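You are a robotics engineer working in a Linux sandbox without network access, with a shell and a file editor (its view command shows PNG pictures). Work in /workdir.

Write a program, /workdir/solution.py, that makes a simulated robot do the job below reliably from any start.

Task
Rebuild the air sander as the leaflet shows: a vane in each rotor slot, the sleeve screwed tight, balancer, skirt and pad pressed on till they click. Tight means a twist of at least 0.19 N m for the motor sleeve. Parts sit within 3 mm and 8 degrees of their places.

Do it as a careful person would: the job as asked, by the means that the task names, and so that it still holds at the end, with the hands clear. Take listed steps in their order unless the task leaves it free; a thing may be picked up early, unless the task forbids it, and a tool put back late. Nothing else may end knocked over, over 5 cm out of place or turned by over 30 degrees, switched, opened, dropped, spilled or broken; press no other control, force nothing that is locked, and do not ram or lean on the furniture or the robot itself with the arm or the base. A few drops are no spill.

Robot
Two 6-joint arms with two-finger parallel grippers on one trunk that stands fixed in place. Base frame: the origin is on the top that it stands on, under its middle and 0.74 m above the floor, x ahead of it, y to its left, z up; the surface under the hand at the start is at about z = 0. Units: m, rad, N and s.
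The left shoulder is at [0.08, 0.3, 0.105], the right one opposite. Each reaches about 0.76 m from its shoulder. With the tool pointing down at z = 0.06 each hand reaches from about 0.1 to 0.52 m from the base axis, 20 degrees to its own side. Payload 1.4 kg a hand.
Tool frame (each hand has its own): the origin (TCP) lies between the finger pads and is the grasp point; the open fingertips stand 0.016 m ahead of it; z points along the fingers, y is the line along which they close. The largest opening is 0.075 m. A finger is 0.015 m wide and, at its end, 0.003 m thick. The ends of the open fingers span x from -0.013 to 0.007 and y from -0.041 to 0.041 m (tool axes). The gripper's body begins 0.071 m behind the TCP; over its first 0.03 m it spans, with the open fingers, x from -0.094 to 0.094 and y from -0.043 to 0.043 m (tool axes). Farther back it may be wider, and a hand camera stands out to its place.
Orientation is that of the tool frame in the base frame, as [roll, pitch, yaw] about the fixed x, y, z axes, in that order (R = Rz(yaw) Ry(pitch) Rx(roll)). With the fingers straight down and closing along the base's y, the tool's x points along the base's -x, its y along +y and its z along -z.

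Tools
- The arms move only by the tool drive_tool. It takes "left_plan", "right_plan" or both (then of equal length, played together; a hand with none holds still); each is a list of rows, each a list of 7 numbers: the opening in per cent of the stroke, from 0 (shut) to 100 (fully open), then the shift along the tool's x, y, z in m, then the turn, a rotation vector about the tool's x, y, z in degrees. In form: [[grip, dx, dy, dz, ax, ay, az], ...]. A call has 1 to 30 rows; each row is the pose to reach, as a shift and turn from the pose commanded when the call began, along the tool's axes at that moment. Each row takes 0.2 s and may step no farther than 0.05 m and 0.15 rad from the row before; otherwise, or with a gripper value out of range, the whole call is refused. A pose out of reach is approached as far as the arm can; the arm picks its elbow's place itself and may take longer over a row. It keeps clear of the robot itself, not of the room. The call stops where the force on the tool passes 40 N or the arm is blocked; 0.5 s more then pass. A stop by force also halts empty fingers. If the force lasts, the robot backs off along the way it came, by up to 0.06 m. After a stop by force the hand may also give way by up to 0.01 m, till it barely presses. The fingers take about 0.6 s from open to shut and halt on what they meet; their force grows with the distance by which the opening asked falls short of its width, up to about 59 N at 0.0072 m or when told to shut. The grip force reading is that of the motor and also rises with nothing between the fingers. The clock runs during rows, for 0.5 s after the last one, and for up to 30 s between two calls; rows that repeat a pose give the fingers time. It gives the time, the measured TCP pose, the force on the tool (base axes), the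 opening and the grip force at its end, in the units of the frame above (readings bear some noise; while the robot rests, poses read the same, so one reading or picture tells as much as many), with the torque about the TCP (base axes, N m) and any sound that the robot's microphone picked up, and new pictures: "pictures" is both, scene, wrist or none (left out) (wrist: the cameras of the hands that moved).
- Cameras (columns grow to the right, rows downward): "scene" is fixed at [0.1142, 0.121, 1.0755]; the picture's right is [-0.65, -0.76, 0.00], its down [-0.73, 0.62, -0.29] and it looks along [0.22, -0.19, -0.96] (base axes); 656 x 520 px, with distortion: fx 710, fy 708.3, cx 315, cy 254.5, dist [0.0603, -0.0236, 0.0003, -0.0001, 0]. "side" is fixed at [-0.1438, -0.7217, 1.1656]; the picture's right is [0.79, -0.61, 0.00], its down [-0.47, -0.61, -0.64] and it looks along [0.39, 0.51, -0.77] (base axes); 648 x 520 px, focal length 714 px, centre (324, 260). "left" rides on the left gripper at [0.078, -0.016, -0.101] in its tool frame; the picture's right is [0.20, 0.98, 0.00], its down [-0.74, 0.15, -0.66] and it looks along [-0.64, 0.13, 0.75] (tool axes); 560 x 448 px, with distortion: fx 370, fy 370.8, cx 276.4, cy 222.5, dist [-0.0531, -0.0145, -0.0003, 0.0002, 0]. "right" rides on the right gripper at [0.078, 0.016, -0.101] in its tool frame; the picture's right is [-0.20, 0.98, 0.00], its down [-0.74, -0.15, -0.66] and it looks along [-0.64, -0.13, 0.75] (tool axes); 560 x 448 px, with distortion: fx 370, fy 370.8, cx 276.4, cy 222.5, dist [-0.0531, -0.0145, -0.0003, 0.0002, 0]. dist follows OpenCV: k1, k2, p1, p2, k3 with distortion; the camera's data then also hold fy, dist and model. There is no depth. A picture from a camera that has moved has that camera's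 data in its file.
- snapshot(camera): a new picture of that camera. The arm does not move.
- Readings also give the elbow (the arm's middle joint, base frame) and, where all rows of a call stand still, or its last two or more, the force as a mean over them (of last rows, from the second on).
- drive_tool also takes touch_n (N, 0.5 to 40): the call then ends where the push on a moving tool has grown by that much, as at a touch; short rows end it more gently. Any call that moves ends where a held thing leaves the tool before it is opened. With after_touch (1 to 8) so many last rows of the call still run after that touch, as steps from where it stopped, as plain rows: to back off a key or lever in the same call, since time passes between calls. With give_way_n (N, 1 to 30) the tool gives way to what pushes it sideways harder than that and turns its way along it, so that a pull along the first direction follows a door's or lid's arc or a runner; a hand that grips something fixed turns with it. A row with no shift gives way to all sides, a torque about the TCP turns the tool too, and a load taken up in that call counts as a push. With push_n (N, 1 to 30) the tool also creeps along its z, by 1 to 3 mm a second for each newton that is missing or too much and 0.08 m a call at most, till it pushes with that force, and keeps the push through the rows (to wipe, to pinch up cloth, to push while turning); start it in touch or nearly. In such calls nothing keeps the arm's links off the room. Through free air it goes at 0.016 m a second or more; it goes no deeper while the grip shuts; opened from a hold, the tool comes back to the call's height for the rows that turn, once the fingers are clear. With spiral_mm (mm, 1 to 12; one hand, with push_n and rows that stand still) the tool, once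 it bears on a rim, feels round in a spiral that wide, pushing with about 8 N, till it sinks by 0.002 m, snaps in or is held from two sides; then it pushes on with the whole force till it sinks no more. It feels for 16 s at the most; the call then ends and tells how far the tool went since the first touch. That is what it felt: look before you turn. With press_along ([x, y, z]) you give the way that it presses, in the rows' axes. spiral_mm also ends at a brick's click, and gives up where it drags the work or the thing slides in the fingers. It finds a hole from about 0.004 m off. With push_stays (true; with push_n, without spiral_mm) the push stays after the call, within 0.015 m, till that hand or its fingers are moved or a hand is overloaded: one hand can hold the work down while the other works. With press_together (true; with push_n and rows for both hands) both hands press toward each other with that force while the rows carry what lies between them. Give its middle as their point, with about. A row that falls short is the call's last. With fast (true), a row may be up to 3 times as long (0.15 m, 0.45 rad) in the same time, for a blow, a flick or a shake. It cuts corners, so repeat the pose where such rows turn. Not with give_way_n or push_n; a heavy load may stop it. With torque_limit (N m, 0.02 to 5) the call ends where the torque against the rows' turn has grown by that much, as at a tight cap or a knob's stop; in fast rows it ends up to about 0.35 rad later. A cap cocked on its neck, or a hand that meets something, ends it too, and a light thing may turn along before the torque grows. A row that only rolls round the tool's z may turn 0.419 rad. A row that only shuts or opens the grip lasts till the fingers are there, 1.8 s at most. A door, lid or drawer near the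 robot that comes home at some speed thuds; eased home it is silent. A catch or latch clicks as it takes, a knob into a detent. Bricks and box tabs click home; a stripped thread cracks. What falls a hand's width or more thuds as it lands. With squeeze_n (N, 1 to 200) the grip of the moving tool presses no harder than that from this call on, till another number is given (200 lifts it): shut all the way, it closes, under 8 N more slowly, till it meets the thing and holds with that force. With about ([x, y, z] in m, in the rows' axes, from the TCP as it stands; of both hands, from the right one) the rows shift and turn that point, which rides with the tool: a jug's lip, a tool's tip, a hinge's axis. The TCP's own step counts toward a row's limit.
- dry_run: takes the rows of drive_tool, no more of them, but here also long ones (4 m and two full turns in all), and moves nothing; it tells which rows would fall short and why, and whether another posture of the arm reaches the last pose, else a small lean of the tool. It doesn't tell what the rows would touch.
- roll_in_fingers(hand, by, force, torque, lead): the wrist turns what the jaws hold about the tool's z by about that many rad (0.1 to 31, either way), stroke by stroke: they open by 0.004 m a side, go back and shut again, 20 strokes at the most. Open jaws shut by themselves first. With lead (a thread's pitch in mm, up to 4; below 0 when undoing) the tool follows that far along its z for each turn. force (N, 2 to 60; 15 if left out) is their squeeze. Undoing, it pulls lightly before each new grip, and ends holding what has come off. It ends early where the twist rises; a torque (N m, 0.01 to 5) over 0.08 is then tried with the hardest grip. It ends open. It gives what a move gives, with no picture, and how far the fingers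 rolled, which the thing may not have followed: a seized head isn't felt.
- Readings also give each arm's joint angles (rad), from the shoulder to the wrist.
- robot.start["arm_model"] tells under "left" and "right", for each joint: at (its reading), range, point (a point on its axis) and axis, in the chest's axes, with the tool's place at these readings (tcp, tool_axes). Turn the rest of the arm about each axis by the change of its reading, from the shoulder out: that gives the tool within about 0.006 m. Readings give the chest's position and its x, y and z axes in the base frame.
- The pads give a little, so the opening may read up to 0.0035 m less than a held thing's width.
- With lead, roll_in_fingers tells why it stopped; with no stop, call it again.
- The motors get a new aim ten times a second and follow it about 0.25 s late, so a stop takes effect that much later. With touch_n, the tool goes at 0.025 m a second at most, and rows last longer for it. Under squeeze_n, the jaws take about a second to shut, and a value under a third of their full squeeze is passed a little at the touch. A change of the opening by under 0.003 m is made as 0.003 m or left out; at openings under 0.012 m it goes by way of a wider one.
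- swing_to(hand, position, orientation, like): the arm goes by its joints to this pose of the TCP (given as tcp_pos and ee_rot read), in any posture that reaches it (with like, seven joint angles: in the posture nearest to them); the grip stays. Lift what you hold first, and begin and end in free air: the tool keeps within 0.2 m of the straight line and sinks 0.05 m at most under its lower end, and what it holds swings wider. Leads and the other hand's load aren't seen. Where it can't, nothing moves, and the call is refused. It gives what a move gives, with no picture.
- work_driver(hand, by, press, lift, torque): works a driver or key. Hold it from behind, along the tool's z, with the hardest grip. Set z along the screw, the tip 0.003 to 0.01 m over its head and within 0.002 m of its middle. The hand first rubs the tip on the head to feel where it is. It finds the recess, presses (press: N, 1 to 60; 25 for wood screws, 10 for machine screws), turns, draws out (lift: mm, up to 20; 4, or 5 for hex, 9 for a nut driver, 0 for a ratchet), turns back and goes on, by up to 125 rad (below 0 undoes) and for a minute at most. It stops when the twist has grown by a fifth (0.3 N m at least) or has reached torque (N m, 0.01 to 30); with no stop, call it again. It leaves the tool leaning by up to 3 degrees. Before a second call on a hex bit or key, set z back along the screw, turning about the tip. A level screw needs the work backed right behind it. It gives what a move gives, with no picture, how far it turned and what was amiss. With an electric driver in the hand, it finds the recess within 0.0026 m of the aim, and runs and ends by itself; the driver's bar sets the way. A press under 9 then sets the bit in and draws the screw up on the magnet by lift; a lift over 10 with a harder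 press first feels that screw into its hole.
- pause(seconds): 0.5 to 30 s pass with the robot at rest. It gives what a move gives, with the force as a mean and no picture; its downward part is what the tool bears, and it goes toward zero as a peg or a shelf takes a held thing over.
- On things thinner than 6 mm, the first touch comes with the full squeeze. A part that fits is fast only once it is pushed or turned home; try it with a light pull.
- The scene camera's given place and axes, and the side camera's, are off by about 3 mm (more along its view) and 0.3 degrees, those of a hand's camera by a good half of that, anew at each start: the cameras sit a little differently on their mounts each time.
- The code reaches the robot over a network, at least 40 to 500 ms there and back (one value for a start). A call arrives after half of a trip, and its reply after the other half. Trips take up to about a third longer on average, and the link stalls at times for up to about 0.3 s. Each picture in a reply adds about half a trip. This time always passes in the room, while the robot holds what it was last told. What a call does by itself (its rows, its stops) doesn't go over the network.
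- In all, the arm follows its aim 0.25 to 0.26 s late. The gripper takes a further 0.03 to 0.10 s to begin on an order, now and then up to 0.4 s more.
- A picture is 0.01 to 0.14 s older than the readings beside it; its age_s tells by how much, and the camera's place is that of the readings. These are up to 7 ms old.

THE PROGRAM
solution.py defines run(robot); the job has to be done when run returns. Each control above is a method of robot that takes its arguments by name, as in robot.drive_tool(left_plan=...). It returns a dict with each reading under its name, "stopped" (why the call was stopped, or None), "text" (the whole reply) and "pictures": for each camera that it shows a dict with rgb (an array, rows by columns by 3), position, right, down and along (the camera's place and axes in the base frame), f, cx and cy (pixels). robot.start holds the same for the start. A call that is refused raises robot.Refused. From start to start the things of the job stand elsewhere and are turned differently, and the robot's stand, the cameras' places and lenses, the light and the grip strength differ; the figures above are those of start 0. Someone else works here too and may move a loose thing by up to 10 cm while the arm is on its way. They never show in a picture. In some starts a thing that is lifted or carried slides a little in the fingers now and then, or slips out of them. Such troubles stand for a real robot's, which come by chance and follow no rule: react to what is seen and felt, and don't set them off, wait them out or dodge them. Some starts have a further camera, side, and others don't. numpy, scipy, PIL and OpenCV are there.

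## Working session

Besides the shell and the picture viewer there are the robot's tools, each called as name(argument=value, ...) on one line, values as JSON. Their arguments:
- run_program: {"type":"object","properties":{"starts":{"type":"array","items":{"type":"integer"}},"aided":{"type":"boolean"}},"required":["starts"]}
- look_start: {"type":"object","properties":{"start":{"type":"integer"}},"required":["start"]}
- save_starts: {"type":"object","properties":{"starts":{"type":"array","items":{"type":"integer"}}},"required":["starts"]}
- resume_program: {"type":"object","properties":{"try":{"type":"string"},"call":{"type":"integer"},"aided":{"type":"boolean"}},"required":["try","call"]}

Start 0 reads:
time: 0.0
left_tcp_pos: [0.3985, 0.293, 0.1148]
left_ee_rot: [-3.128, -0.007, -3.136]
left_ft_force: [0.3, -0.2, -0.9]
left_torque: [-0.03, 0.02, 0.02]
left_finger_gap: 0.0749
left_grip_force: 0.3
left_joint angles: [0.012, 0.438, 0.0, 1.33, 1.381, 1.557, 0.017]
left_elbow: [0.1919, 0.2979, 0.344]
right_tcp_pos: [0.3993, -0.2942, 0.1215]
right_ee_rot: [3.128, -0.016, 3.135]
right_ft_force: [-0.2, -0.5, -1.0]
right_torque: [0.05, 0.01, 0.0]
right_finger_gap: 0.0749
right_grip_force: 0.0
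right_joint angles: [0.009, 0.452, 0.0, 1.285, 1.419, 1.557, 0.016]
right_elbow: [0.195, -0.2989, 0.343]
chest position: [-0.0001, -0.0001, 0.1052]
chest axes: [[1.0, 0.0, 0.0], [0.0, 1.0, 0.0], [0.0, 0.0, 1.0]]
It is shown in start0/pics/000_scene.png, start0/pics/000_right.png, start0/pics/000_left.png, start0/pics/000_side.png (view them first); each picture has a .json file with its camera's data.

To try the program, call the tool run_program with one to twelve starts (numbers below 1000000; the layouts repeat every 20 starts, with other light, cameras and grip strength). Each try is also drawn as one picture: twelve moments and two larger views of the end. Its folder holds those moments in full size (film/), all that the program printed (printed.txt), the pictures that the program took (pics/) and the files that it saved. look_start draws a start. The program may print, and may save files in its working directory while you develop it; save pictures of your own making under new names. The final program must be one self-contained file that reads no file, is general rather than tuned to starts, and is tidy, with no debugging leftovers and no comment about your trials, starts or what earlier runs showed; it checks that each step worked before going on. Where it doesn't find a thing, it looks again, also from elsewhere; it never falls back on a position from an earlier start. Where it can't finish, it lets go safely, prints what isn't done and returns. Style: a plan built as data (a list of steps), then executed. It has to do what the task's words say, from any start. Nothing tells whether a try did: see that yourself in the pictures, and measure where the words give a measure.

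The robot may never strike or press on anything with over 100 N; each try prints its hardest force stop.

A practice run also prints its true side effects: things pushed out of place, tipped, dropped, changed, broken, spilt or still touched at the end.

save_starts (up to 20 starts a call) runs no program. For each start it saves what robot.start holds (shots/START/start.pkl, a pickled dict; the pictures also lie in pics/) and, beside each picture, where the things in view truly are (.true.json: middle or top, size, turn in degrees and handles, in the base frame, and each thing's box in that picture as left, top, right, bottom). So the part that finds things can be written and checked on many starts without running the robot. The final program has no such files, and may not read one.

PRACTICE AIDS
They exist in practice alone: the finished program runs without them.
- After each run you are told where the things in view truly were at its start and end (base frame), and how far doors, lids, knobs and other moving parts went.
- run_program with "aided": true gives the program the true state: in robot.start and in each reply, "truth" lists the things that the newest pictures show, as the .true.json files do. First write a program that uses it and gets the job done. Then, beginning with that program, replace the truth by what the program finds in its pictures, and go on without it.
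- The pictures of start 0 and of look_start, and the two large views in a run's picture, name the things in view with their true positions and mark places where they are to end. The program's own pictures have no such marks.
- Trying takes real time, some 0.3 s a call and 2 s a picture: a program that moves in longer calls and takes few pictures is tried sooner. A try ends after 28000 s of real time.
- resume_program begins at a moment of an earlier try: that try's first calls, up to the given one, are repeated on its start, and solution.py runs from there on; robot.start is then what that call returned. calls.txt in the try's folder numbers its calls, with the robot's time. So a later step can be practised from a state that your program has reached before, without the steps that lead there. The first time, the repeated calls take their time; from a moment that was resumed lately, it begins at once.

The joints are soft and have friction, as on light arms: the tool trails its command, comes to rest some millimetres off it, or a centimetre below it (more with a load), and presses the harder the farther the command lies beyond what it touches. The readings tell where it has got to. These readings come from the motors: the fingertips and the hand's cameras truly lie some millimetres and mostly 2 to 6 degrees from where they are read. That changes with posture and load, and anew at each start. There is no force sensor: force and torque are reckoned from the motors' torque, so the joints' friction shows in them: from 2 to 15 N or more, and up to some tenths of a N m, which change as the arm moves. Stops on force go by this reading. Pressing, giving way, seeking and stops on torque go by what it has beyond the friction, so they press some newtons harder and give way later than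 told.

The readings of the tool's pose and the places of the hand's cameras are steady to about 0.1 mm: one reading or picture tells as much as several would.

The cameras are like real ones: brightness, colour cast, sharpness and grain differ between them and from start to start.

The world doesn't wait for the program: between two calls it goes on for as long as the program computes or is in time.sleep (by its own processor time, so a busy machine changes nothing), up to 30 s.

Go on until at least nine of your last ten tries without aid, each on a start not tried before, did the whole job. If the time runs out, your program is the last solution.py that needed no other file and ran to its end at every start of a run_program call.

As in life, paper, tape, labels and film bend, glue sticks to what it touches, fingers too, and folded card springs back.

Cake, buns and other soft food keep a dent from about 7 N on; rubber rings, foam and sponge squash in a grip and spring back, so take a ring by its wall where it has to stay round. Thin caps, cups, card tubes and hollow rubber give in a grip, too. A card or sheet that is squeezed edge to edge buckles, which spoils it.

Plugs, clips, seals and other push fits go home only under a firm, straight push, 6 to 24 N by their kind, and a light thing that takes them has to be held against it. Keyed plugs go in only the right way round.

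```bash
cd /workdir; ls -laR . | head -50; cat start0/pics/*.json | head -100; nproc; free -g; python3 -V; pip list 2>/dev/null
```

```text
.:
total 16
drwxr-xr-x  4 agent agent 4096 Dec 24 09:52 .
drwxr-xr-x 22 root  root  4096 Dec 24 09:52 ..
drwxr-xr-x  2 agent agent 4096 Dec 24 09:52 pics
drwxr-xr-x  3 agent agent 4096 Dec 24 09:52 start0

./pics:
total 8
drwxr-xr-x 2 agent agent 4096 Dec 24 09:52 .
drwxr-xr-x 4 agent agent 4096 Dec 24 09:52 ..

./start0:
total 12
drwxr-xr-x 3 agent agent 4096 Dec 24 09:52 .
drwxr-xr-x 4 agent agent 4096 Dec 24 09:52 ..
drwxr-xr-x 2 agent agent 4096 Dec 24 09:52 pics

./start0/pics:
total 1620
drwxr-xr-x 2 agent agent   4096 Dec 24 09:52 .
drwxr-xr-x 3 agent agent   4096 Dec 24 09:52 ..
-rw-r--r-- 1 agent agent    279 Jan  1  1970 000_left.json
-rw-r--r-- 1 agent agent 306123 Jan  1  1970 000_left.png
-rw-r--r-- 1 agent agent    280 Jan  1  1970 000_right.json
-rw-r--r-- 1 agent agent 374488 Jan  1  1970 000_right.png
-rw-r--r-- 1 agent agent    275 Jan  1  1970 000_scene.json
-rw-r--r-- 1 agent agent 495765 Jan  1  1970 000_scene.png
-rw-r--r-- 1 agent agent    198 Jan  1  1970 000_side.json
-rw-r--r-- 1 agent agent 446757 Jan  1  1970 000_side.png
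{"position": [0.3212, 0.2789, 0.2165], "right": [-0.2086, 0.9779, -0.0125], "down": [0.7411, 0.1664, 0.6504], "along": [0.6381, 0.1265, -0.7595], "f": 370.0, "cx": 276.4, "cy": 222.5, "fy": 370.8, "dist": [-0.0531, -0.0145, -0.0003, 0.0002, 0], "model": "radial", "age_s": 0.042}{"position": [0.3241, -0.2777, 0.2245], "right": [0.2108, 0.9775, 0.0102], "down": [0.7458, -0.1675, 0.6447], "along": [0.6319, -0.1284, -0.7643], "f": 370.0, "cx": 276.4, "cy": 222.5, "fy": 370.8, "dist": [-0.0531, -0.0145, -0.0003, 0.0002, 0], "model": "radial", "age_s": 0.035}{"position": [0.1142, 0.121, 1.0755], "right": [-0.651, -0.7591, 0.0], "down": [-0.7271, 0.6236, -0.287], "along": [0.2179, -0.1868, -0.9579], "f": 710.0, "cx": 315.0, "cy": 254.5, "fy": 708.3, "dist": [0.0603, -0.0236, 0.0003, -0.0001, 0], "model": "radial", "age_s": 0.096}{"position": [-0.1438, -0.7217, 1.1656], "right": [0.7912, -0.6116, 0.0], "down": [-0.4708, -0.6091, -0.6383], "along": [0.3903, 0.505, -0.7698], "f": 714.3, "cx": 324.0, "cy": 260.0, "age_s": 0.08}2
               total        used        free      shared  buff/cache   available
Mem:               3           0           3           0           0           3
Swap:              0           0           0
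Python 3.13.15
```

View /workdir/start0/pics/000_scene.png

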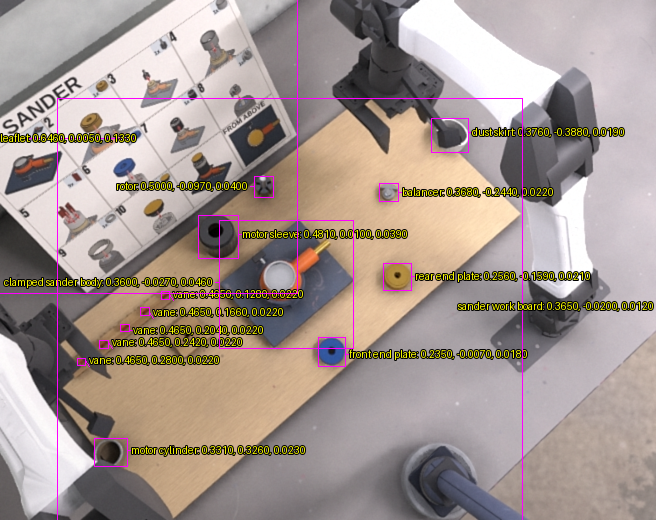

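View /workdir/start0/pics/000_right.png

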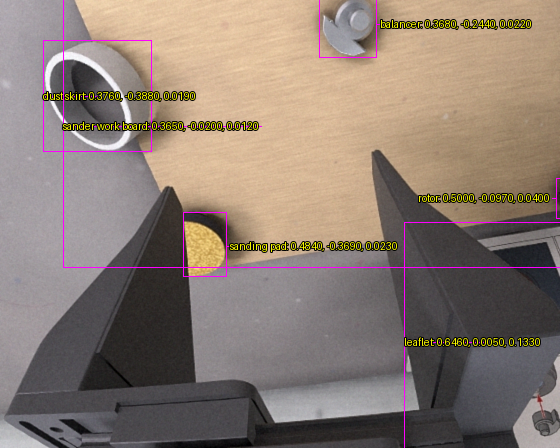

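View /workdir/start0/pics/000_left.png

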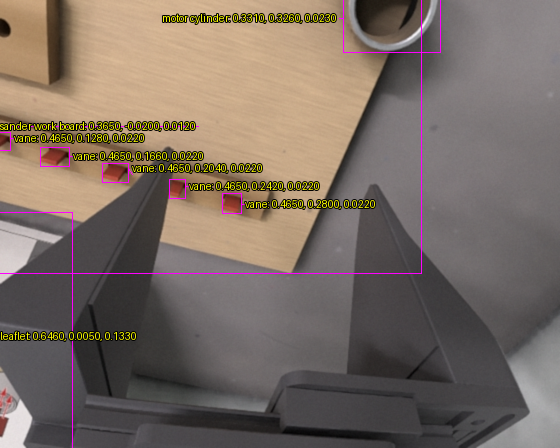

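View /workdir/start0/pics/000_side.png

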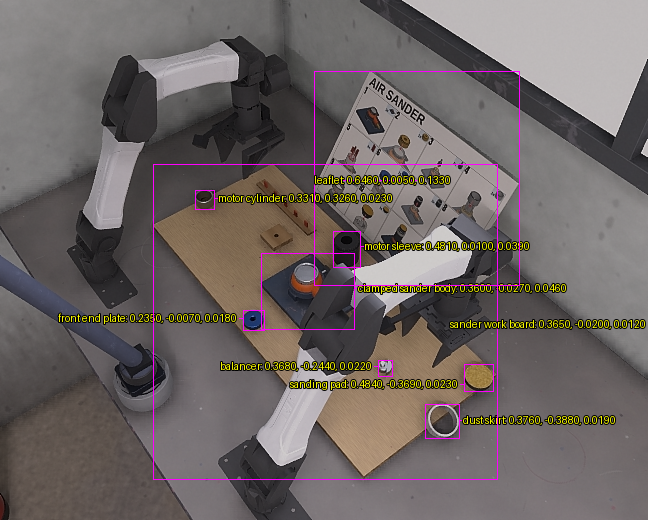

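save_starts(starts=[0,1,2,3,4,5,6,7,8,9,10,11,12,13,14,15,16,17,18,19])

```text
shots/0: start.pkl, pics/000_scene.true.json, pics/000_right.true.json, pics/000_left.true.json, pics/000_side.true.json
shots/1: start.pkl, pics/000_scene.true.json, pics/000_right.true.json, pics/000_left.true.json, pics/000_side.true.json
shots/2: start.pkl, pics/000_scene.true.json, pics/000_right.true.json, pics/000_left.true.json, pics/000_side.true.json
shots/3: start.pkl, pics/000_scene.true.json, pics/000_right.true.json, pics/000_left.true.json, pics/000_side.true.json
shots/4: start.pkl, pics/000_scene.true.json, pics/000_right.true.json, pics/000_left.true.json, pics/000_side.true.json
shots/5: start.pkl, pics/000_scene.true.json, pics/000_right.true.json, pics/000_left.true.json, pics/000_side.true.json
shots/6: start.pkl, pics/000_scene.true.json, pics/000_right.true.json, pics/000_left.true.json, pics/000_side.true.json
shots/7: start.pkl, pics/000_scene.true.json, pics/000_right.true.json, pics/000_left.true.json, pics/000_side.true.json
shots/8: start.pkl, pics/000_scene.true.json, pics/000_right.true.json, pics/000_left.true.json, pics/000_side.true.json
shots/9: start.pkl, pics/000_scene.true.json, pics/000_right.true.json, pics/000_left.true.json, pics/000_side.true.json
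shots/10: start.pkl, pics/000_scene.true.json, pics/000_right.true.json, pics/000_left.true.json, pics/000_side.true.json
shots/11: start.pkl, pics/000_scene.true.json, pics/000_right.true.json, pics/000_left.true.json, pics/000_side.true.json
shots/12: start.pkl, pics/000_scene.true.json, pics/000_right.true.json, pics/000_left.true.json, pics/000_side.true.json
shots/13: start.pkl, pics/000_scene.true.json, pics/000_right.true.json, pics/000_left.true.json, pics/000_side.true.json
shots/14: start.pkl, pics/000_scene.true.json, pics/000_right.true.json, pics/000_left.true.json, pics/000_side.true.json
shots/15: start.pkl, pics/000_scene.true.json, pics/000_right.true.json, pics/000_left.true.json, pics/000_side.true.json
shots/16: start.pkl, pics/000_scene.true.json, pics/000_right.true.json, pics/000_left.true.json, pics/000_side.true.json
shots/17: start.pkl, pics/000_scene.true.json, pics/000_right.true.json, pics/000_left.true.json, pics/000_side.true.json
shots/18: start.pkl, pics/000_scene.true.json, pics/000_right.true.json, pics/000_left.true.json, pics/000_side.true.json
shots/19: start.pkl, pics/000_scene.true.json, pics/000_right.true.json, pics/000_left.true.json, pics/000_side.true.json
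```

```bash
cd /workdir; ls -R shots/0; for c in scene side left right; do cat shots/0/pics/000_$c.true.json; echo; done; python3 -c "
import pickle
d=pickle.load(open('shots/0/start.pkl','rb'))
for k,v in d.items():
    if k!='pictures': print(k,':',v)
for k,v in d['pictures'].items():
    print(k,{a:(b if a!='rgb' else b.shape) for a,b in v.items()})
"; python3 -c "
import numpy, scipy, cv2, PIL
print(numpy.__version__, scipy.__version__, cv2.__version__, PIL.__version__)
"; python3 -c "help('modules')" 2>/dev/null | head -120; which gcc g++ cc
```

```text
shots/0:
pics
start.pkl

shots/0/pics:
000_left.json
000_left.png
000_left.true.json
000_right.json
000_right.png
000_right.true.json
000_scene.json
000_scene.png
000_scene.true.json
000_side.json
000_side.png
000_side.true.json
{"time_s": 0.0, "things": [{"name": "rear end plate", "centre": [0.256, -0.159, 0.021], "size": [0.04, 0.04, 0.017], "yaw": -102.0, "tilt": 0, "foot_top_z": [0.012, 0.029], "box": [383, 263, 411, 290]}, {"name": "rotor", "centre": [0.5, -0.097, 0.04], "size": [0.028, 0.028, 0.056], "yaw": 109.0, "tilt": 0, "foot_top_z": [0.012, 0.068], "box": [254, 176, 273, 197]}, {"name": "motor cylinder", "centre": [0.331, 0.326, 0.023], "size": [0.04, 0.04, 0.022], "yaw": -84.0, "tilt": 0, "foot_top_z": [0.012, 0.034], "box": [94, 438, 127, 466]}, {"name": "vane", "centre": [0.465, 0.28, 0.022], "size": [0.01, 0.003, 0.02], "yaw": -90.0, "tilt": 0, "foot_top_z": [0.012, 0.032], "box": [77, 358, 85, 365]}, {"name": "vane", "centre": [0.465, 0.242, 0.022], "size": [0.01, 0.003, 0.02], "yaw": -90.0, "tilt": 0, "foot_top_z": [0.012, 0.032], "box": [99, 340, 108, 348]}, {"name": "vane", "centre": [0.465, 0.204, 0.022], "size": [0.01, 0.003, 0.02], "yaw": -90.0, "tilt": 0, "foot_top_z": [0.012, 0.032], "box":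 [120, 324, 129, 331]}, {"name": "vane", "centre": [0.465, 0.166, 0.022], "size": [0.01, 0.003, 0.02], "yaw": -90.0, "tilt": 0, "foot_top_z": [0.012, 0.032], "box": [140, 307, 149, 315]}, {"name": "vane", "centre": [0.465, 0.128, 0.022], "size": [0.01, 0.003, 0.02], "yaw": -90.0, "tilt": 0, "foot_top_z": [0.012, 0.032], "box": [161, 291, 169, 299]}, {"name": "front end plate", "centre": [0.235, -0.007, 0.018], "size": [0.04, 0.04, 0.011], "yaw": -140.0, "tilt": 0, "foot_top_z": [0.012, 0.023], "box": [318, 337, 345, 366]}, {"name": "motor sleeve", "centre": [0.481, 0.01, 0.039], "size": [0.055, 0.055, 0.055], "yaw": -32.0, "tilt": 0, "foot_top_z": [0.012, 0.067], "box": [198, 215, 238, 258]}, {"name": "balancer", "centre": [0.368, -0.244, 0.022], "size": [0.026, 0.03, 0.02], "yaw": 132.0, "tilt": 0, "foot_top_z": [0.012, 0.032], "box": [379, 183, 398, 201]}, {"name": "dust skirt", "centre": [0.376, -0.388, 0.019], "size": [0.057, 0.057, 0.018], "yaw": 117.0, "tilt": 21, "foot_top_z": [-0.003, 0.041], "box": [431, 118, 468, 152]}, {"name": "sanding pad", "centre": [0.484, -0.369, 0.023], "size": [0.05, 0.05, 0.022], "yaw": 1.0, "tilt": 0, "foot_top_z": [0.012, 0.034]}, {"name": "clamped sander body", "centre": [0.36, -0.027, 0.046], "size": [0.164, 0.13, 0.068], "yaw": -90.0, "tilt": 0, "foot_top_z": [0.012, 0.08], "box": [219, 220, 353, 348]}, {"name": "sander work board", "centre": [0.365, -0.02, 0.012], "size": [0.72, 0.32, 0.024], "yaw": -90.0, "tilt": 0, "foot_top_z": [0.0, 0.024], "box": [57, 98, 522, 520]}, {"name": "leaflet", "centre": [0.646, 0.005, 0.133], "size": [0.42, 0.193, 0.265], "yaw": -91.0, "tilt": 0, "foot_top_z": [0.0, 0.265], "box": [-30, -19, 297, 293]}]}
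{"time_s": 0.0, "things": [{"name": "rear end plate", "centre": [0.256, -0.159, 0.021], "size": [0.04, 0.04, 0.017], "yaw": -102.0, "tilt": 0, "foot_top_z": [0.012, 0.029]}, {"name": "rotor", "centre": [0.5, -0.097, 0.04], "size": [0.028, 0.028, 0.056], "yaw": 109.0, "tilt": 0, "foot_top_z": [0.012, 0.068]}, {"name": "motor cylinder", "centre": [0.331, 0.326, 0.023], "size": [0.04, 0.04, 0.022], "yaw": -84.0, "tilt": 0, "foot_top_z": [0.012, 0.034], "box": [195, 190, 214, 209]}, {"name": "vane", "centre": [0.465, 0.28, 0.022], "size": [0.01, 0.003, 0.02], "yaw": -90.0, "tilt": 0, "foot_top_z": [0.012, 0.032]}, {"name": "vane", "centre": [0.465, 0.242, 0.022], "size": [0.01, 0.003, 0.02], "yaw": -90.0, "tilt": 0, "foot_top_z": [0.012, 0.032]}, {"name": "vane", "centre": [0.465, 0.204, 0.022], "size": [0.01, 0.003, 0.02], "yaw": -90.0, "tilt": 0, "foot_top_z": [0.012, 0.032]}, {"name": "vane", "centre": [0.465, 0.166, 0.022], "size": [0.01, 0.003, 0.02], "yaw": -90.0, "tilt": 0, "foot_top_z": [0.012, 0.032]}, {"name": "vane", "centre": [0.465, 0.128, 0.022], "size": [0.01, 0.003, 0.02], "yaw": -90.0, "tilt": 0, "foot_top_z": [0.012, 0.032]}, {"name": "front end plate", "centre": [0.235, -0.007, 0.018], "size": [0.04, 0.04, 0.011], "yaw": -140.0, "tilt": 0, "foot_top_z": [0.012, 0.023], "box": [243, 310, 264, 330]}, {"name": "motor sleeve", "centre": [0.481, 0.01, 0.039], "size": [0.055, 0.055, 0.055], "yaw": -32.0, "tilt": 0, "foot_top_z": [0.012, 0.067], "box": [333, 231, 360, 267]}, {"name": "balancer", "centre": [0.368, -0.244, 0.022], "size": [0.026, 0.03, 0.02], "yaw": 132.0, "tilt": 0, "foot_top_z": [0.012, 0.032], "box": [378, 360, 392, 376]}, {"name": "dust skirt", "centre": [0.376, -0.388, 0.019], "size": [0.057, 0.057, 0.018], "yaw": 117.0, "tilt": 21, "foot_top_z":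 [-0.003, 0.041], "box": [425, 404, 459, 438]}, {"name": "sanding pad", "centre": [0.484, -0.369, 0.023], "size": [0.05, 0.05, 0.022], "yaw": 1.0, "tilt": 0, "foot_top_z": [0.012, 0.034], "box": [464, 364, 493, 391]}, {"name": "clamped sander body", "centre": [0.36, -0.027, 0.046], "size": [0.164, 0.13, 0.068], "yaw": -90.0, "tilt": 0, "foot_top_z": [0.012, 0.08], "box": [261, 253, 354, 329]}, {"name": "sander work board", "centre": [0.365, -0.02, 0.012], "size": [0.72, 0.32, 0.024], "yaw": -90.0, "tilt": 0, "foot_top_z": [0.0, 0.024], "box": [153, 164, 497, 479]}, {"name": "leaflet", "centre": [0.646, 0.005, 0.133], "size": [0.42, 0.193, 0.265], "yaw": -91.0, "tilt": 0, "foot_top_z": [0.0, 0.265], "box": [314, 71, 519, 285]}]}
{"time_s": 0.0, "things": [{"name": "rear end plate", "centre": [0.256, -0.159, 0.021], "size": [0.04, 0.04, 0.017], "yaw": -102.0, "tilt": 0, "foot_top_z": [0.012, 0.029]}, {"name": "rotor", "centre": [0.5, -0.097, 0.04], "size": [0.028, 0.028, 0.056], "yaw": 109.0, "tilt": 0, "foot_top_z": [0.012, 0.068]}, {"name": "motor cylinder", "centre": [0.331, 0.326, 0.023], "size": [0.04, 0.04, 0.022], "yaw": -84.0, "tilt": 0, "foot_top_z": [0.012, 0.034], "box": [343, -18, 440, 52]}, {"name": "vane", "centre": [0.465, 0.28, 0.022], "size": [0.01, 0.003, 0.02], "yaw": -90.0, "tilt": 0, "foot_top_z": [0.012, 0.032], "box": [222, 193, 241, 213]}, {"name": "vane", "centre": [0.465, 0.242, 0.022], "size": [0.01, 0.003, 0.02], "yaw": -90.0, "tilt": 0, "foot_top_z": [0.012, 0.032], "box": [169, 179, 185, 198]}, {"name": "vane", "centre": [0.465, 0.204, 0.022], "size": [0.01, 0.003, 0.02], "yaw": -90.0, "tilt": 0, "foot_top_z": [0.012, 0.032], "box": [102, 163, 128, 182]}, {"name": "vane", "centre": [0.465, 0.166, 0.022], "size": [0.01, 0.003, 0.02], "yaw": -90.0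, "tilt": 0, "foot_top_z": [0.012, 0.032], "box": [40, 147, 69, 166]}, {"name": "vane", "centre": [0.465, 0.128, 0.022], "size": [0.01, 0.003, 0.02], "yaw": -90.0, "tilt": 0, "foot_top_z": [0.012, 0.032], "box": [-19, 132, 10, 150]}, {"name": "front end plate", "centre": [0.235, -0.007, 0.018], "size": [0.04, 0.04, 0.011], "yaw": -140.0, "tilt": 0, "foot_top_z": [0.012, 0.023]}, {"name": "motor sleeve", "centre": [0.481, 0.01, 0.039], "size": [0.055, 0.055, 0.055], "yaw": -32.0, "tilt": 0, "foot_top_z": [0.012, 0.067]}, {"name": "balancer", "centre": [0.368, -0.244, 0.022], "size": [0.026, 0.03, 0.02], "yaw": 132.0, "tilt": 0, "foot_top_z": [0.012, 0.032]}, {"name": "dust skirt", "centre": [0.376, -0.388, 0.019], "size": [0.057, 0.057, 0.018], "yaw": 117.0, "tilt": 21, "foot_top_z": [-0.003, 0.041]}, {"name": "sanding pad", "centre": [0.484, -0.369, 0.023], "size": [0.05, 0.05, 0.022], "yaw": 1.0, "tilt": 0, "foot_top_z": [0.012, 0.034]}, {"name": "clamped sander body", "centre": [0.36, -0.027, 0.046], "size": [0.164, 0.13, 0.068], "yaw": -90.0, "tilt": 0, "foot_top_z": [0.012, 0.08]}, {"name": "sander work board", "centre": [0.365, -0.02, 0.012], "size": [0.72, 0.32, 0.024], "yaw": -90.0, "tilt": 0, "foot_top_z": [0.0, 0.024], "box": [-19, -16, 421, 273]}, {"name": "leaflet", "centre": [0.646, 0.005, 0.133], "size": [0.42, 0.193, 0.265], "yaw": -91.0, "tilt": 0, "foot_top_z": [0.0, 0.265], "box": [-19, 212, 72, 457]}]}
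{"time_s": 0.0, "things": [{"name": "rear end plate", "centre": [0.256, -0.159, 0.021], "size": [0.04, 0.04, 0.017], "yaw": -102.0, "tilt": 0, "foot_top_z": [0.012, 0.029]}, {"name": "rotor", "centre": [0.5, -0.097, 0.04], "size": [0.028, 0.028, 0.056], "yaw": 109.0, "tilt": 0, "foot_top_z": [0.012, 0.068], "box": [556, 178, 573, 218]}, {"name": "motor cylinder", "centre": [0.331, 0.326, 0.023], "size": [0.04, 0.04, 0.022], "yaw": -84.0, "tilt": 0, "foot_top_z": [0.012, 0.034]}, {"name": "vane", "centre": [0.465, 0.28, 0.022], "size": [0.01, 0.003, 0.02], "yaw": -90.0, "tilt": 0, "foot_top_z": [0.012, 0.032]}, {"name": "vane", "centre": [0.465, 0.242, 0.022], "size": [0.01, 0.003, 0.02], "yaw": -90.0, "tilt": 0, "foot_top_z": [0.012, 0.032]}, {"name": "vane", "centre": [0.465, 0.204, 0.022], "size": [0.01, 0.003, 0.02], "yaw": -90.0, "tilt": 0, "foot_top_z": [0.012, 0.032]}, {"name": "vane", "centre": [0.465, 0.166, 0.022], "size": [0.01, 0.003, 0.02], "yaw": -90.0, "tilt": 0, "foot_top_z": [0.012, 0.032]}, {"name": "vane", "centre": [0.465, 0.128, 0.022], "size": [0.01, 0.003, 0.02], "yaw": -90.0, "tilt": 0, "foot_top_z": [0.012, 0.032]}, {"name": "front end plate", "centre": [0.235, -0.007, 0.018], "size": [0.04, 0.04, 0.011], "yaw": -140.0, "tilt": 0, "foot_top_z": [0.012, 0.023]}, {"name": "motor sleeve", "centre": [0.481, 0.01, 0.039], "size": [0.055, 0.055, 0.055], "yaw": -32.0, "tilt": 0, "foot_top_z": [0.012, 0.067]}, {"name": "balancer", "centre": [0.368, -0.244, 0.022], "size": [0.026, 0.03, 0.02], "yaw": 132.0, "tilt": 0, "foot_top_z": [0.012, 0.032], "box": [319, -4, 376, 57]}, {"name": "dust skirt", "centre": [0.376, -0.388, 0.019], "size": [0.057, 0.057, 0.018], "yaw": 117.0, "tilt": 21, "foot_top_z": [-0.003, 0.041], "box": [43, 40, 151, 151]}, {"name": "sanding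 pad", "centre": [0.484, -0.369, 0.023], "size": [0.05, 0.05, 0.022], "yaw": 1.0, "tilt": 0, "foot_top_z": [0.012, 0.034], "box": [183, 212, 226, 276]}, {"name": "clamped sander body", "centre": [0.36, -0.027, 0.046], "size": [0.164, 0.13, 0.068], "yaw": -90.0, "tilt": 0, "foot_top_z": [0.012, 0.08]}, {"name": "sander work board", "centre": [0.365, -0.02, 0.012], "size": [0.72, 0.32, 0.024], "yaw": -90.0, "tilt": 0, "foot_top_z": [0.0, 0.024], "box": [63, -12, 572, 267]}, {"name": "leaflet", "centre": [0.646, 0.005, 0.133], "size": [0.42, 0.193, 0.265], "yaw": -91.0, "tilt": 0, "foot_top_z": [0.0, 0.265], "box": [404, 222, 573, 461]}]}
stopped : None
text : time: 0.0
left_tcp_pos: [0.3985, 0.293, 0.1148]
left_ee_rot: [-3.128, -0.007, -3.136]
left_ft_force: [0.3, -0.2, -0.9]
left_torque: [-0.03, 0.02, 0.02]
left_finger_gap: 0.0749
left_grip_force: 0.3
left_joint angles: [0.012, 0.438, 0.0, 1.33, 1.381, 1.557, 0.017]
left_elbow: [0.1919, 0.2979, 0.344]
right_tcp_pos: [0.3993, -0.2942, 0.1215]
right_ee_rot: [3.128, -0.016, 3.135]
right_ft_force: [-0.2, -0.5, -1.0]
right_torque: [0.05, 0.01, 0.0]
right_finger_gap: 0.0749
right_grip_force: 0.0
right_joint angles: [0.009, 0.452, 0.0, 1.285, 1.419, 1.557, 0.016]
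right_elbow: [0.195, -0.2989, 0.343]
chest position: [-0.0001, -0.0001, 0.1052]
chest axes: [[1.0, 0.0, 0.0], [0.0, 1.0, 0.0], [0.0, 0.0, 1.0]]
time : 0.0
left_tcp_pos : [0.3985, 0.293, 0.1148]
left_ee_rot : [-3.128, -0.007, -3.136]
left_ft_force : [0.3, -0.2, -0.9]
left_torque : [-0.03, 0.02, 0.02]
left_finger_gap : 0.0749
left_grip_force : 0.3
left_joint angles : [0.012, 0.438, 0.0, 1.33, 1.381, 1.557, 0.017]
left_elbow : [0.1919, 0.2979, 0.344]
right_tcp_pos : [0.3993, -0.2942, 0.1215]
right_ee_rot : [3.128, -0.016, 3.135]
right_ft_force : [-0.2, -0.5, -1.0]
right_torque : [0.05, 0.01, 0.0]
right_finger_gap : 0.0749
right_grip_force : 0.0
right_joint angles : [0.009, 0.452, 0.0, 1.285, 1.419, 1.557, 0.016]
right_elbow : [0.195, -0.2989, 0.343]
chest position : [-0.0001, -0.0001, 0.1052]
chest axes : [[1.0, 0.0, 0.0], [0.0, 1.0, 0.0], [0.0, 0.0, 1.0]]
arm_model : {'left': {'at': [0.01152, 0.43878, 0.0, 1.32977, 1.38038, 1.55736, 0.01745], 'range': [[-2.58309, 3.01942], [-1.53589, 2.05949], [0.0, 0.0], [0.03491, 3.05433], [-1.53589, 1.53589], [0.03491, 3.10669], [-2.05949, 2.05949]], 'point': [[0.06, 0.3, -0.0409], [0.08, 0.2997, 0.0], [0.08, 0.2997, 0.0], [0.1921, 0.2984, 0.239], [0.4441, 0.2955, 0.2497], [0.4831, 0.2951, 0.1755], [0.4433, 0.2951, 0.1404]], 'axis': [[0.0, 0.0, -1.0], [0.0116, 0.9999, 0.0], [0.0, 0.0, 0.0], [0.0116, 0.9999, 0.0], [0.0116, 0.9999, 0.0], [0.9999, -0.0116, -0.0072], [0.0074, 0.0133, 0.9999]], 'slides': [False, False, False, False, False, False, False], 'tcp': [0.3984, 0.2931, 0.0098], 'tool_axes': [[-1.0, -0.0058, 0.0075], [-0.0059, 0.9999, -0.0132], [-0.0074, -0.0133, -0.9999]]}, 'right': {'at': [0.00838, 0.45204, 0.0, 1.28509, 1.4193, 1.55736, 0.01623], 'range': [[-2.58309, 3.01942], [-1.53589, 2.05949], [0.0, 0.0], [0.03491, 3.05433], [-1.53589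, 1.53589], [0.03491, 3.10669], [-2.05949, 2.05949]], 'point': [[0.06, -0.3, -0.0409], [0.08, -0.2998, 0.0], [0.08, -0.2998, 0.0], [0.1953, -0.2988, 0.2375], [0.4469, -0.2967, 0.2561], [0.4853, -0.2964, 0.1815], [0.4452, -0.2963, 0.1468]], 'axis': [[0.0, 0.0, 1.0], [-0.0084, 1.0, 0.0], [0.0, 0.0, 0.0], [-0.0084, 1.0, 0.0], [-0.0084, 1.0, 0.0], [-0.9999, -0.0084, 0.0149], [-0.015, 0.0133, -0.9998]], 'slides': [False, False, False, False, False, False, False], 'tcp': [0.3993, -0.2942, 0.0165], 'tool_axes': [[-0.9999, 0.0077, 0.0151], [0.0079, 0.9999, 0.0132], [-0.015, 0.0133, -0.9998]]}}
scene {'position': array([0.1142, 0.121 , 1.0755]), 'right': array([-0.651 , -0.7591,  0.    ]), 'down': array([-0.7271,  0.6236, -0.287 ]), 'along': array([ 0.2179, -0.1868, -0.9579]), 'f': 710.0, 'cx': 315.0, 'cy': 254.5, 'fy': 708.3, 'dist': array([ 0.0603, -0.0236,  0.0003, -0.0001,  0.    ]), 'model': 'radial', 'age_s': 0.096, 'rgb': (520, 656, 3)}
right {'position': array([ 0.3241, -0.2777,  0.2245]), 'right': array([0.2108, 0.9775, 0.0102]), 'down': array([ 0.7458, -0.1675,  0.6447]), 'along': array([ 0.6319, -0.1284, -0.7643]), 'f': 370.0, 'cx': 276.4, 'cy': 222.5, 'fy': 370.8, 'dist': array([-0.0531, -0.0145, -0.0003,  0.0002,  0.    ]), 'model': 'radial', 'age_s': 0.035, 'rgb': (448, 560, 3)}
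left {'position': array([0.3212, 0.2789, 0.2165]), 'right': array([-0.2086,  0.9779, -0.0125]), 'down': array([0.7411, 0.1664, 0.6504]), 'along': array([ 0.6381,  0.1265, -0.7595]), 'f': 370.0, 'cx': 276.4, 'cy': 222.5, 'fy': 370.8, 'dist': array([-0.0531, -0.0145, -0.0003,  0.0002,  0.    ]), 'model': 'radial', 'age_s': 0.042, 'rgb': (448, 560, 3)}
side {'position': array([-0.1438, -0.7217,  1.1656]), 'right': array([ 0.7912, -0.6116,  0.    ]), 'down': array([-0.4708, -0.6091, -0.6383]), 'along': array([ 0.3903,  0.505 , -0.7698]), 'f': 714.3, 'cx': 324.0, 'cy': 260.0, 'age_s': 0.08, 'rgb': (520, 648, 3)}
2.3.5 1.16.1 4.12.0 12.3.0

Please wait a moment while I gather a list of all available modules...

OpenGL              _stat               fcntl               readline
PIL                 _statistics         filecmp             reprlib
__future__          _string             fileinput           resource
__hello__           _strptime           fnmatch             rlcompleter
__phello__          _struct             fractions           robot_link
_abc                _suggestions        fsspec              runpy
_aix_support        _symtable           ftplib              sched
_android_support    _sysconfig          functools           scipy
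_apple_support      _sysconfigdata__linux_x86_64-linux-gnu gc                  secrets
_ast                _testbuffer         genericpath         select
_asyncio            _testcapi           getopt              selectors
_bisect             _testclinic         getpass             shelve
_blake2             _testclinic_limited gettext             shlex
_bz2                _testexternalinspection glfw                shutil
_codecs             _testimportmultiple glob                signal
_codecs_cn          _testinternalcapi   graphlib            site
_codecs_hk          _testlimitedcapi    grp                 smtplib
_codecs_iso2022     _testmultiphase     gzip                socket
_codecs_jp          _testsinglephase    hashlib             socketserver
_codecs_kr          _thread             heapq               sqlite3
_codecs_tw          _threading_local    hmac                sre_compile
_collections        _tokenize           html                sre_constants
_collections_abc    _tracemalloc        http                sre_parse
_colorize           _typing             idlelib             ssl
_compat_pickle      _uuid               imaplib             stat
_compression        _warnings           importlib           statistics
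_contextvars        _weakref            importlib_resources string
_csv                _weakrefset         inspect             stringprep
_ctypes             _xxtestfuzz         io                  struct
_ctypes_test        _zoneinfo           ipaddress           subprocess
_curses             abc                 itertools           symtable
_curses_panel       absl                json                sys
_datetime           antigravity         keyword             sysconfig
_dbm                argparse            linecache           syslog
_decimal            array               locale              tabnanny
_elementtree        ast                 logging             tarfile
_functools          asyncio             lzma                tempfile
_gdbm               atexit              mailbox             termios
_hashlib            base64              marshal             test
_heapq              bdb                 math                textwrap
_imp                binascii            mimetypes           this
_interpchannels     bisect              mmap                threading
_interpqueues       builtins            modulefinder        time
_interpreters       bz2                 mujoco              timeit
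_io                 cProfile            multiprocessing     tkinter
_ios_support        calendar            netrc               token
_json               cmath               ntpath              tokenize
_locale             cmd                 nturl2path          tomllib
_lsprof             code                numbers             trace
_lzma               codecs              numpy               traceback
_markupbase         codeop              opcode              tracemalloc
_md5                collections         operator            tty
_multibytecodec     colorsys            optparse            turtle
_multiprocessing    compileall          os                  turtledemo
_opcode             concurrent          pathlib             types
_opcode_metadata    configparser        pdb                 typing
_operator           contextlib          pickle              typing_extensions
_osx_support        contextvars         pickletools         unicodedata
_pickle             copy                pkgutil             unittest
_posixshmem         copyreg             platform            urllib
_posixsubprocess    csv                 plistlib            uuid
_py_abc             ctypes              poplib              venv
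_pydatetime         curses              posix               warnings
_pydecimal          cv2                 posixpath           wave
_pyio               dataclasses         pprint              weakref
_pylong             datetime            profile             webbrowser
_pyrepl             dbm                 pstats              wsgiref
_queue              decimal             pty                 xml
_random             difflib             pwd                 xmlrpc
_sha1               dis                 py_compile          xxlimited
_sha2               doctest             pyclbr              xxlimited_35
_sha3               email               pydoc               xxsubtype
_signal             encodings           pydoc_data          zipapp
_sitebuiltins       ensurepip           pyexpat             zipfile
_socket             enum                queue               zipimport
_sqlite3            errno               quopri              zipp
_sre                etils               random              zlib
_ssl                faulthandler        re                  zoneinfo

Enter any module name to get more help.  Or, type "modules spam" to search
for modules whose name or summary contain the string "spam".
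which: no gcc in (/usr/local/sbin:/usr/local/bin:/usr/sbin:/usr/bin:/sbin:/bin)
which: no g++ in (/usr/local/sbin:/usr/local/bin:/usr/sbin:/usr/bin:/sbin:/bin)
which: no cc in (/usr/local/sbin:/usr/local/bin:/usr/sbin:/usr/bin:/sbin:/bin)
```

```bash
cd /workdir; mkdir -p dev v; cat > dev/mont.py <<'E'
import pickle, numpy as np, cv2, sys
def load(s): return pickle.load(open(f'/workdir/shots/{s}/start.pkl','rb'))
def save(name,img): cv2.imwrite(f'/workdir/v/{name}.png', img[...,::-1] if img.ndim==3 else img)
def grid(ims,n):
    h=max(i.shape[0] for i in ims); w=max(i.shape[1] for i in ims)
    r=(len(ims)+n-1)//n
    out=np.zeros((r*h,n*w,3),np.uint8)
    for k,i in enumerate(ims):
        if i.ndim==2: i=np.dstack([i]*3)
        out[(k//n)*h:(k//n)*h+i.shape[0],(k%n)*w:(k%n)*w+i.shape[1]]=i
    return out
E
cd dev; python3 -c "
from mont import *
import json
for s in range(20):
    d=load(s)
    print(s,list(d['pictures']),[ (k,v['rgb'].shape,np.round(v['position'],2).tolist(),v['f']) for k,v in d['pictures'].items() if k in('scene','left')], d['left_tcp_pos'],d['right_tcp_pos'])
save('m0',grid([load(s)['pictures']['scene']['rgb'] for s in range(6)],3))
save('m1',grid([load(s)['pictures']['scene']['rgb'] for s in range(6,12)],3))
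"
```

```text
0 ['scene', 'right', 'left', 'side'] [('scene', (520, 656, 3), [0.11, 0.12, 1.08], 710.0), ('left', (448, 560, 3), [0.32, 0.28, 0.22], 370.0)] [0.3985, 0.293, 0.1148] [0.3993, -0.2942, 0.1215]
1 ['scene', 'right', 'left', 'side'] [('scene', (520, 656, 3), [0.11, 0.02, 1.09], 630.0), ('left', (448, 560, 3), [0.32, 0.28, 0.21], 370.0)] [0.3981, 0.2942, 0.1129] [0.3977, -0.2933, 0.1215]
2 ['scene', 'right', 'left', 'side'] [('scene', (520, 656, 3), [-0.62, -0.78, 1.39], 710.0), ('left', (448, 560, 3), [0.32, 0.28, 0.22], 370.0)] [0.3965, 0.2936, 0.1131] [0.3982, -0.2941, 0.1214]
3 ['scene', 'right', 'left', 'side'] [('scene', (520, 656, 3), [0.04, -0.0, 1.05], 689.9), ('left', (448, 560, 3), [0.32, 0.28, 0.21], 370.0)] [0.3983, 0.2931, 0.1126] [0.3988, -0.2938, 0.1214]
4 ['scene', 'right', 'left', 'side'] [('scene', (520, 656, 3), [0.07, -0.65, 0.82], 608.4), ('left', (448, 560, 3), [0.32, 0.28, 0.22], 370.0)] [0.3976, 0.2938, 0.1158] [0.3978, -0.2931, 0.1218]
5 ['scene', 'right', 'left', 'side'] [('scene', (520, 656, 3), [0.07, -0.11, 1.06], 616.0), ('left', (448, 560, 3), [0.32, 0.28, 0.21], 370.0)] [0.3974, 0.2931, 0.113] [0.3985, -0.2942, 0.1215]
6 ['scene', 'right', 'left', 'side'] [('scene', (520, 656, 3), [0.0, -0.49, 0.9], 638.9), ('left', (448, 560, 3), [0.32, 0.28, 0.21], 370.0)] [0.3989, 0.2942, 0.1124] [0.399, -0.2938, 0.1219]
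7 ['scene', 'right', 'left', 'side'] [('scene', (520, 656, 3), [-0.16, -0.84, 0.98], 710.0), ('left', (448, 560, 3), [0.32, 0.28, 0.21], 370.0)] [0.3972, 0.2929, 0.1122] [0.3989, -0.2937, 0.1212]
8 ['scene', 'right', 'left', 'side'] [('scene', (520, 656, 3), [-0.39, -1.01, 1.39], 710.0), ('left', (448, 560, 3), [0.32, 0.28, 0.21], 370.0)] [0.3981, 0.2937, 0.1128] [0.3985, -0.2938, 0.1219]
9 ['scene', 'right', 'left', 'side'] [('scene', (520, 656, 3), [-0.42, -0.61, 1.02], 710.0), ('left', (448, 560, 3), [0.32, 0.28, 0.22], 370.0)] [0.3985, 0.2929, 0.1192] [0.3964, -0.2953, 0.126]
10 ['scene', 'right', 'left', 'side'] [('scene', (520, 656, 3), [0.02, -0.17, 1.04], 710.0), ('left', (448, 560, 3), [0.32, 0.28, 0.21], 370.0)] [0.3974, 0.2934, 0.1124] [0.3989, -0.2945, 0.1215]
11 ['scene', 'right', 'left', 'side'] [('scene', (520, 656, 3), [0.11, 0.07, 1.08], 663.0), ('left', (448, 560, 3), [0.32, 0.28, 0.21], 370.0)] [0.3981, 0.2932, 0.1132] [0.3992, -0.2939, 0.1215]
12 ['scene', 'right', 'left', 'side'] [('scene', (520, 656, 3), [0.08, -0.97, 0.36], 707.2), ('left', (448, 560, 3), [0.32, 0.28, 0.21], 370.0)] [0.3982, 0.2942, 0.1118] [0.3982, -0.2935, 0.1209]
13 ['scene', 'right', 'left', 'side'] [('scene', (520, 656, 3), [0.09, -0.22, 1.06], 710.0), ('left', (448, 560, 3), [0.32, 0.28, 0.22], 370.0)] [0.398, 0.2939, 0.1134] [0.3973, -0.2934, 0.1213]
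14 ['scene', 'right', 'left', 'side'] [('scene', (520, 656, 3), [-0.11, -0.0, 1.02], 708.9), ('left', (448, 560, 3), [0.32, 0.28, 0.21], 370.0)] [0.3982, 0.2925, 0.1127] [0.3977, -0.2936, 0.1214]
15 ['scene', 'right', 'left', 'side'] [('scene', (520, 656, 3), [0.01, 0.17, 1.03], 710.0), ('left', (448, 560, 3), [0.32, 0.28, 0.22], 370.0)] [0.3979, 0.2926, 0.1129] [0.3985, -0.2939, 0.1215]
16 ['scene', 'right', 'left', 'side'] [('scene', (520, 656, 3), [0.1, -0.08, 1.07], 679.7), ('left', (448, 560, 3), [0.32, 0.28, 0.22], 370.0)] [0.3977, 0.2931, 0.1136] [0.3978, -0.2936, 0.1213]
17 ['scene', 'right', 'left', 'side'] [('scene', (520, 656, 3), [-0.06, -0.56, 0.81], 643.2), ('left', (448, 560, 3), [0.32, 0.28, 0.22], 370.0)] [0.3976, 0.2931, 0.1136] [0.398, -0.2934, 0.122]
18 ['scene', 'right', 'left', 'side'] [('scene', (520, 656, 3), [-0.21, -0.59, 0.74], 621.8), ('left', (448, 560, 3), [0.32, 0.28, 0.21], 370.0)] [0.3986, 0.2928, 0.104] [0.3986, -0.2929, 0.122]
19 ['scene', 'right', 'left', 'side'] [('scene', (520, 656, 3), [0.08, 0.14, 1.05], 710.0), ('left', (448, 560, 3), [0.32, 0.28, 0.22], 370.0)] [0.3977, 0.2936, 0.1136] [0.3982, -0.2941, 0.122]
```

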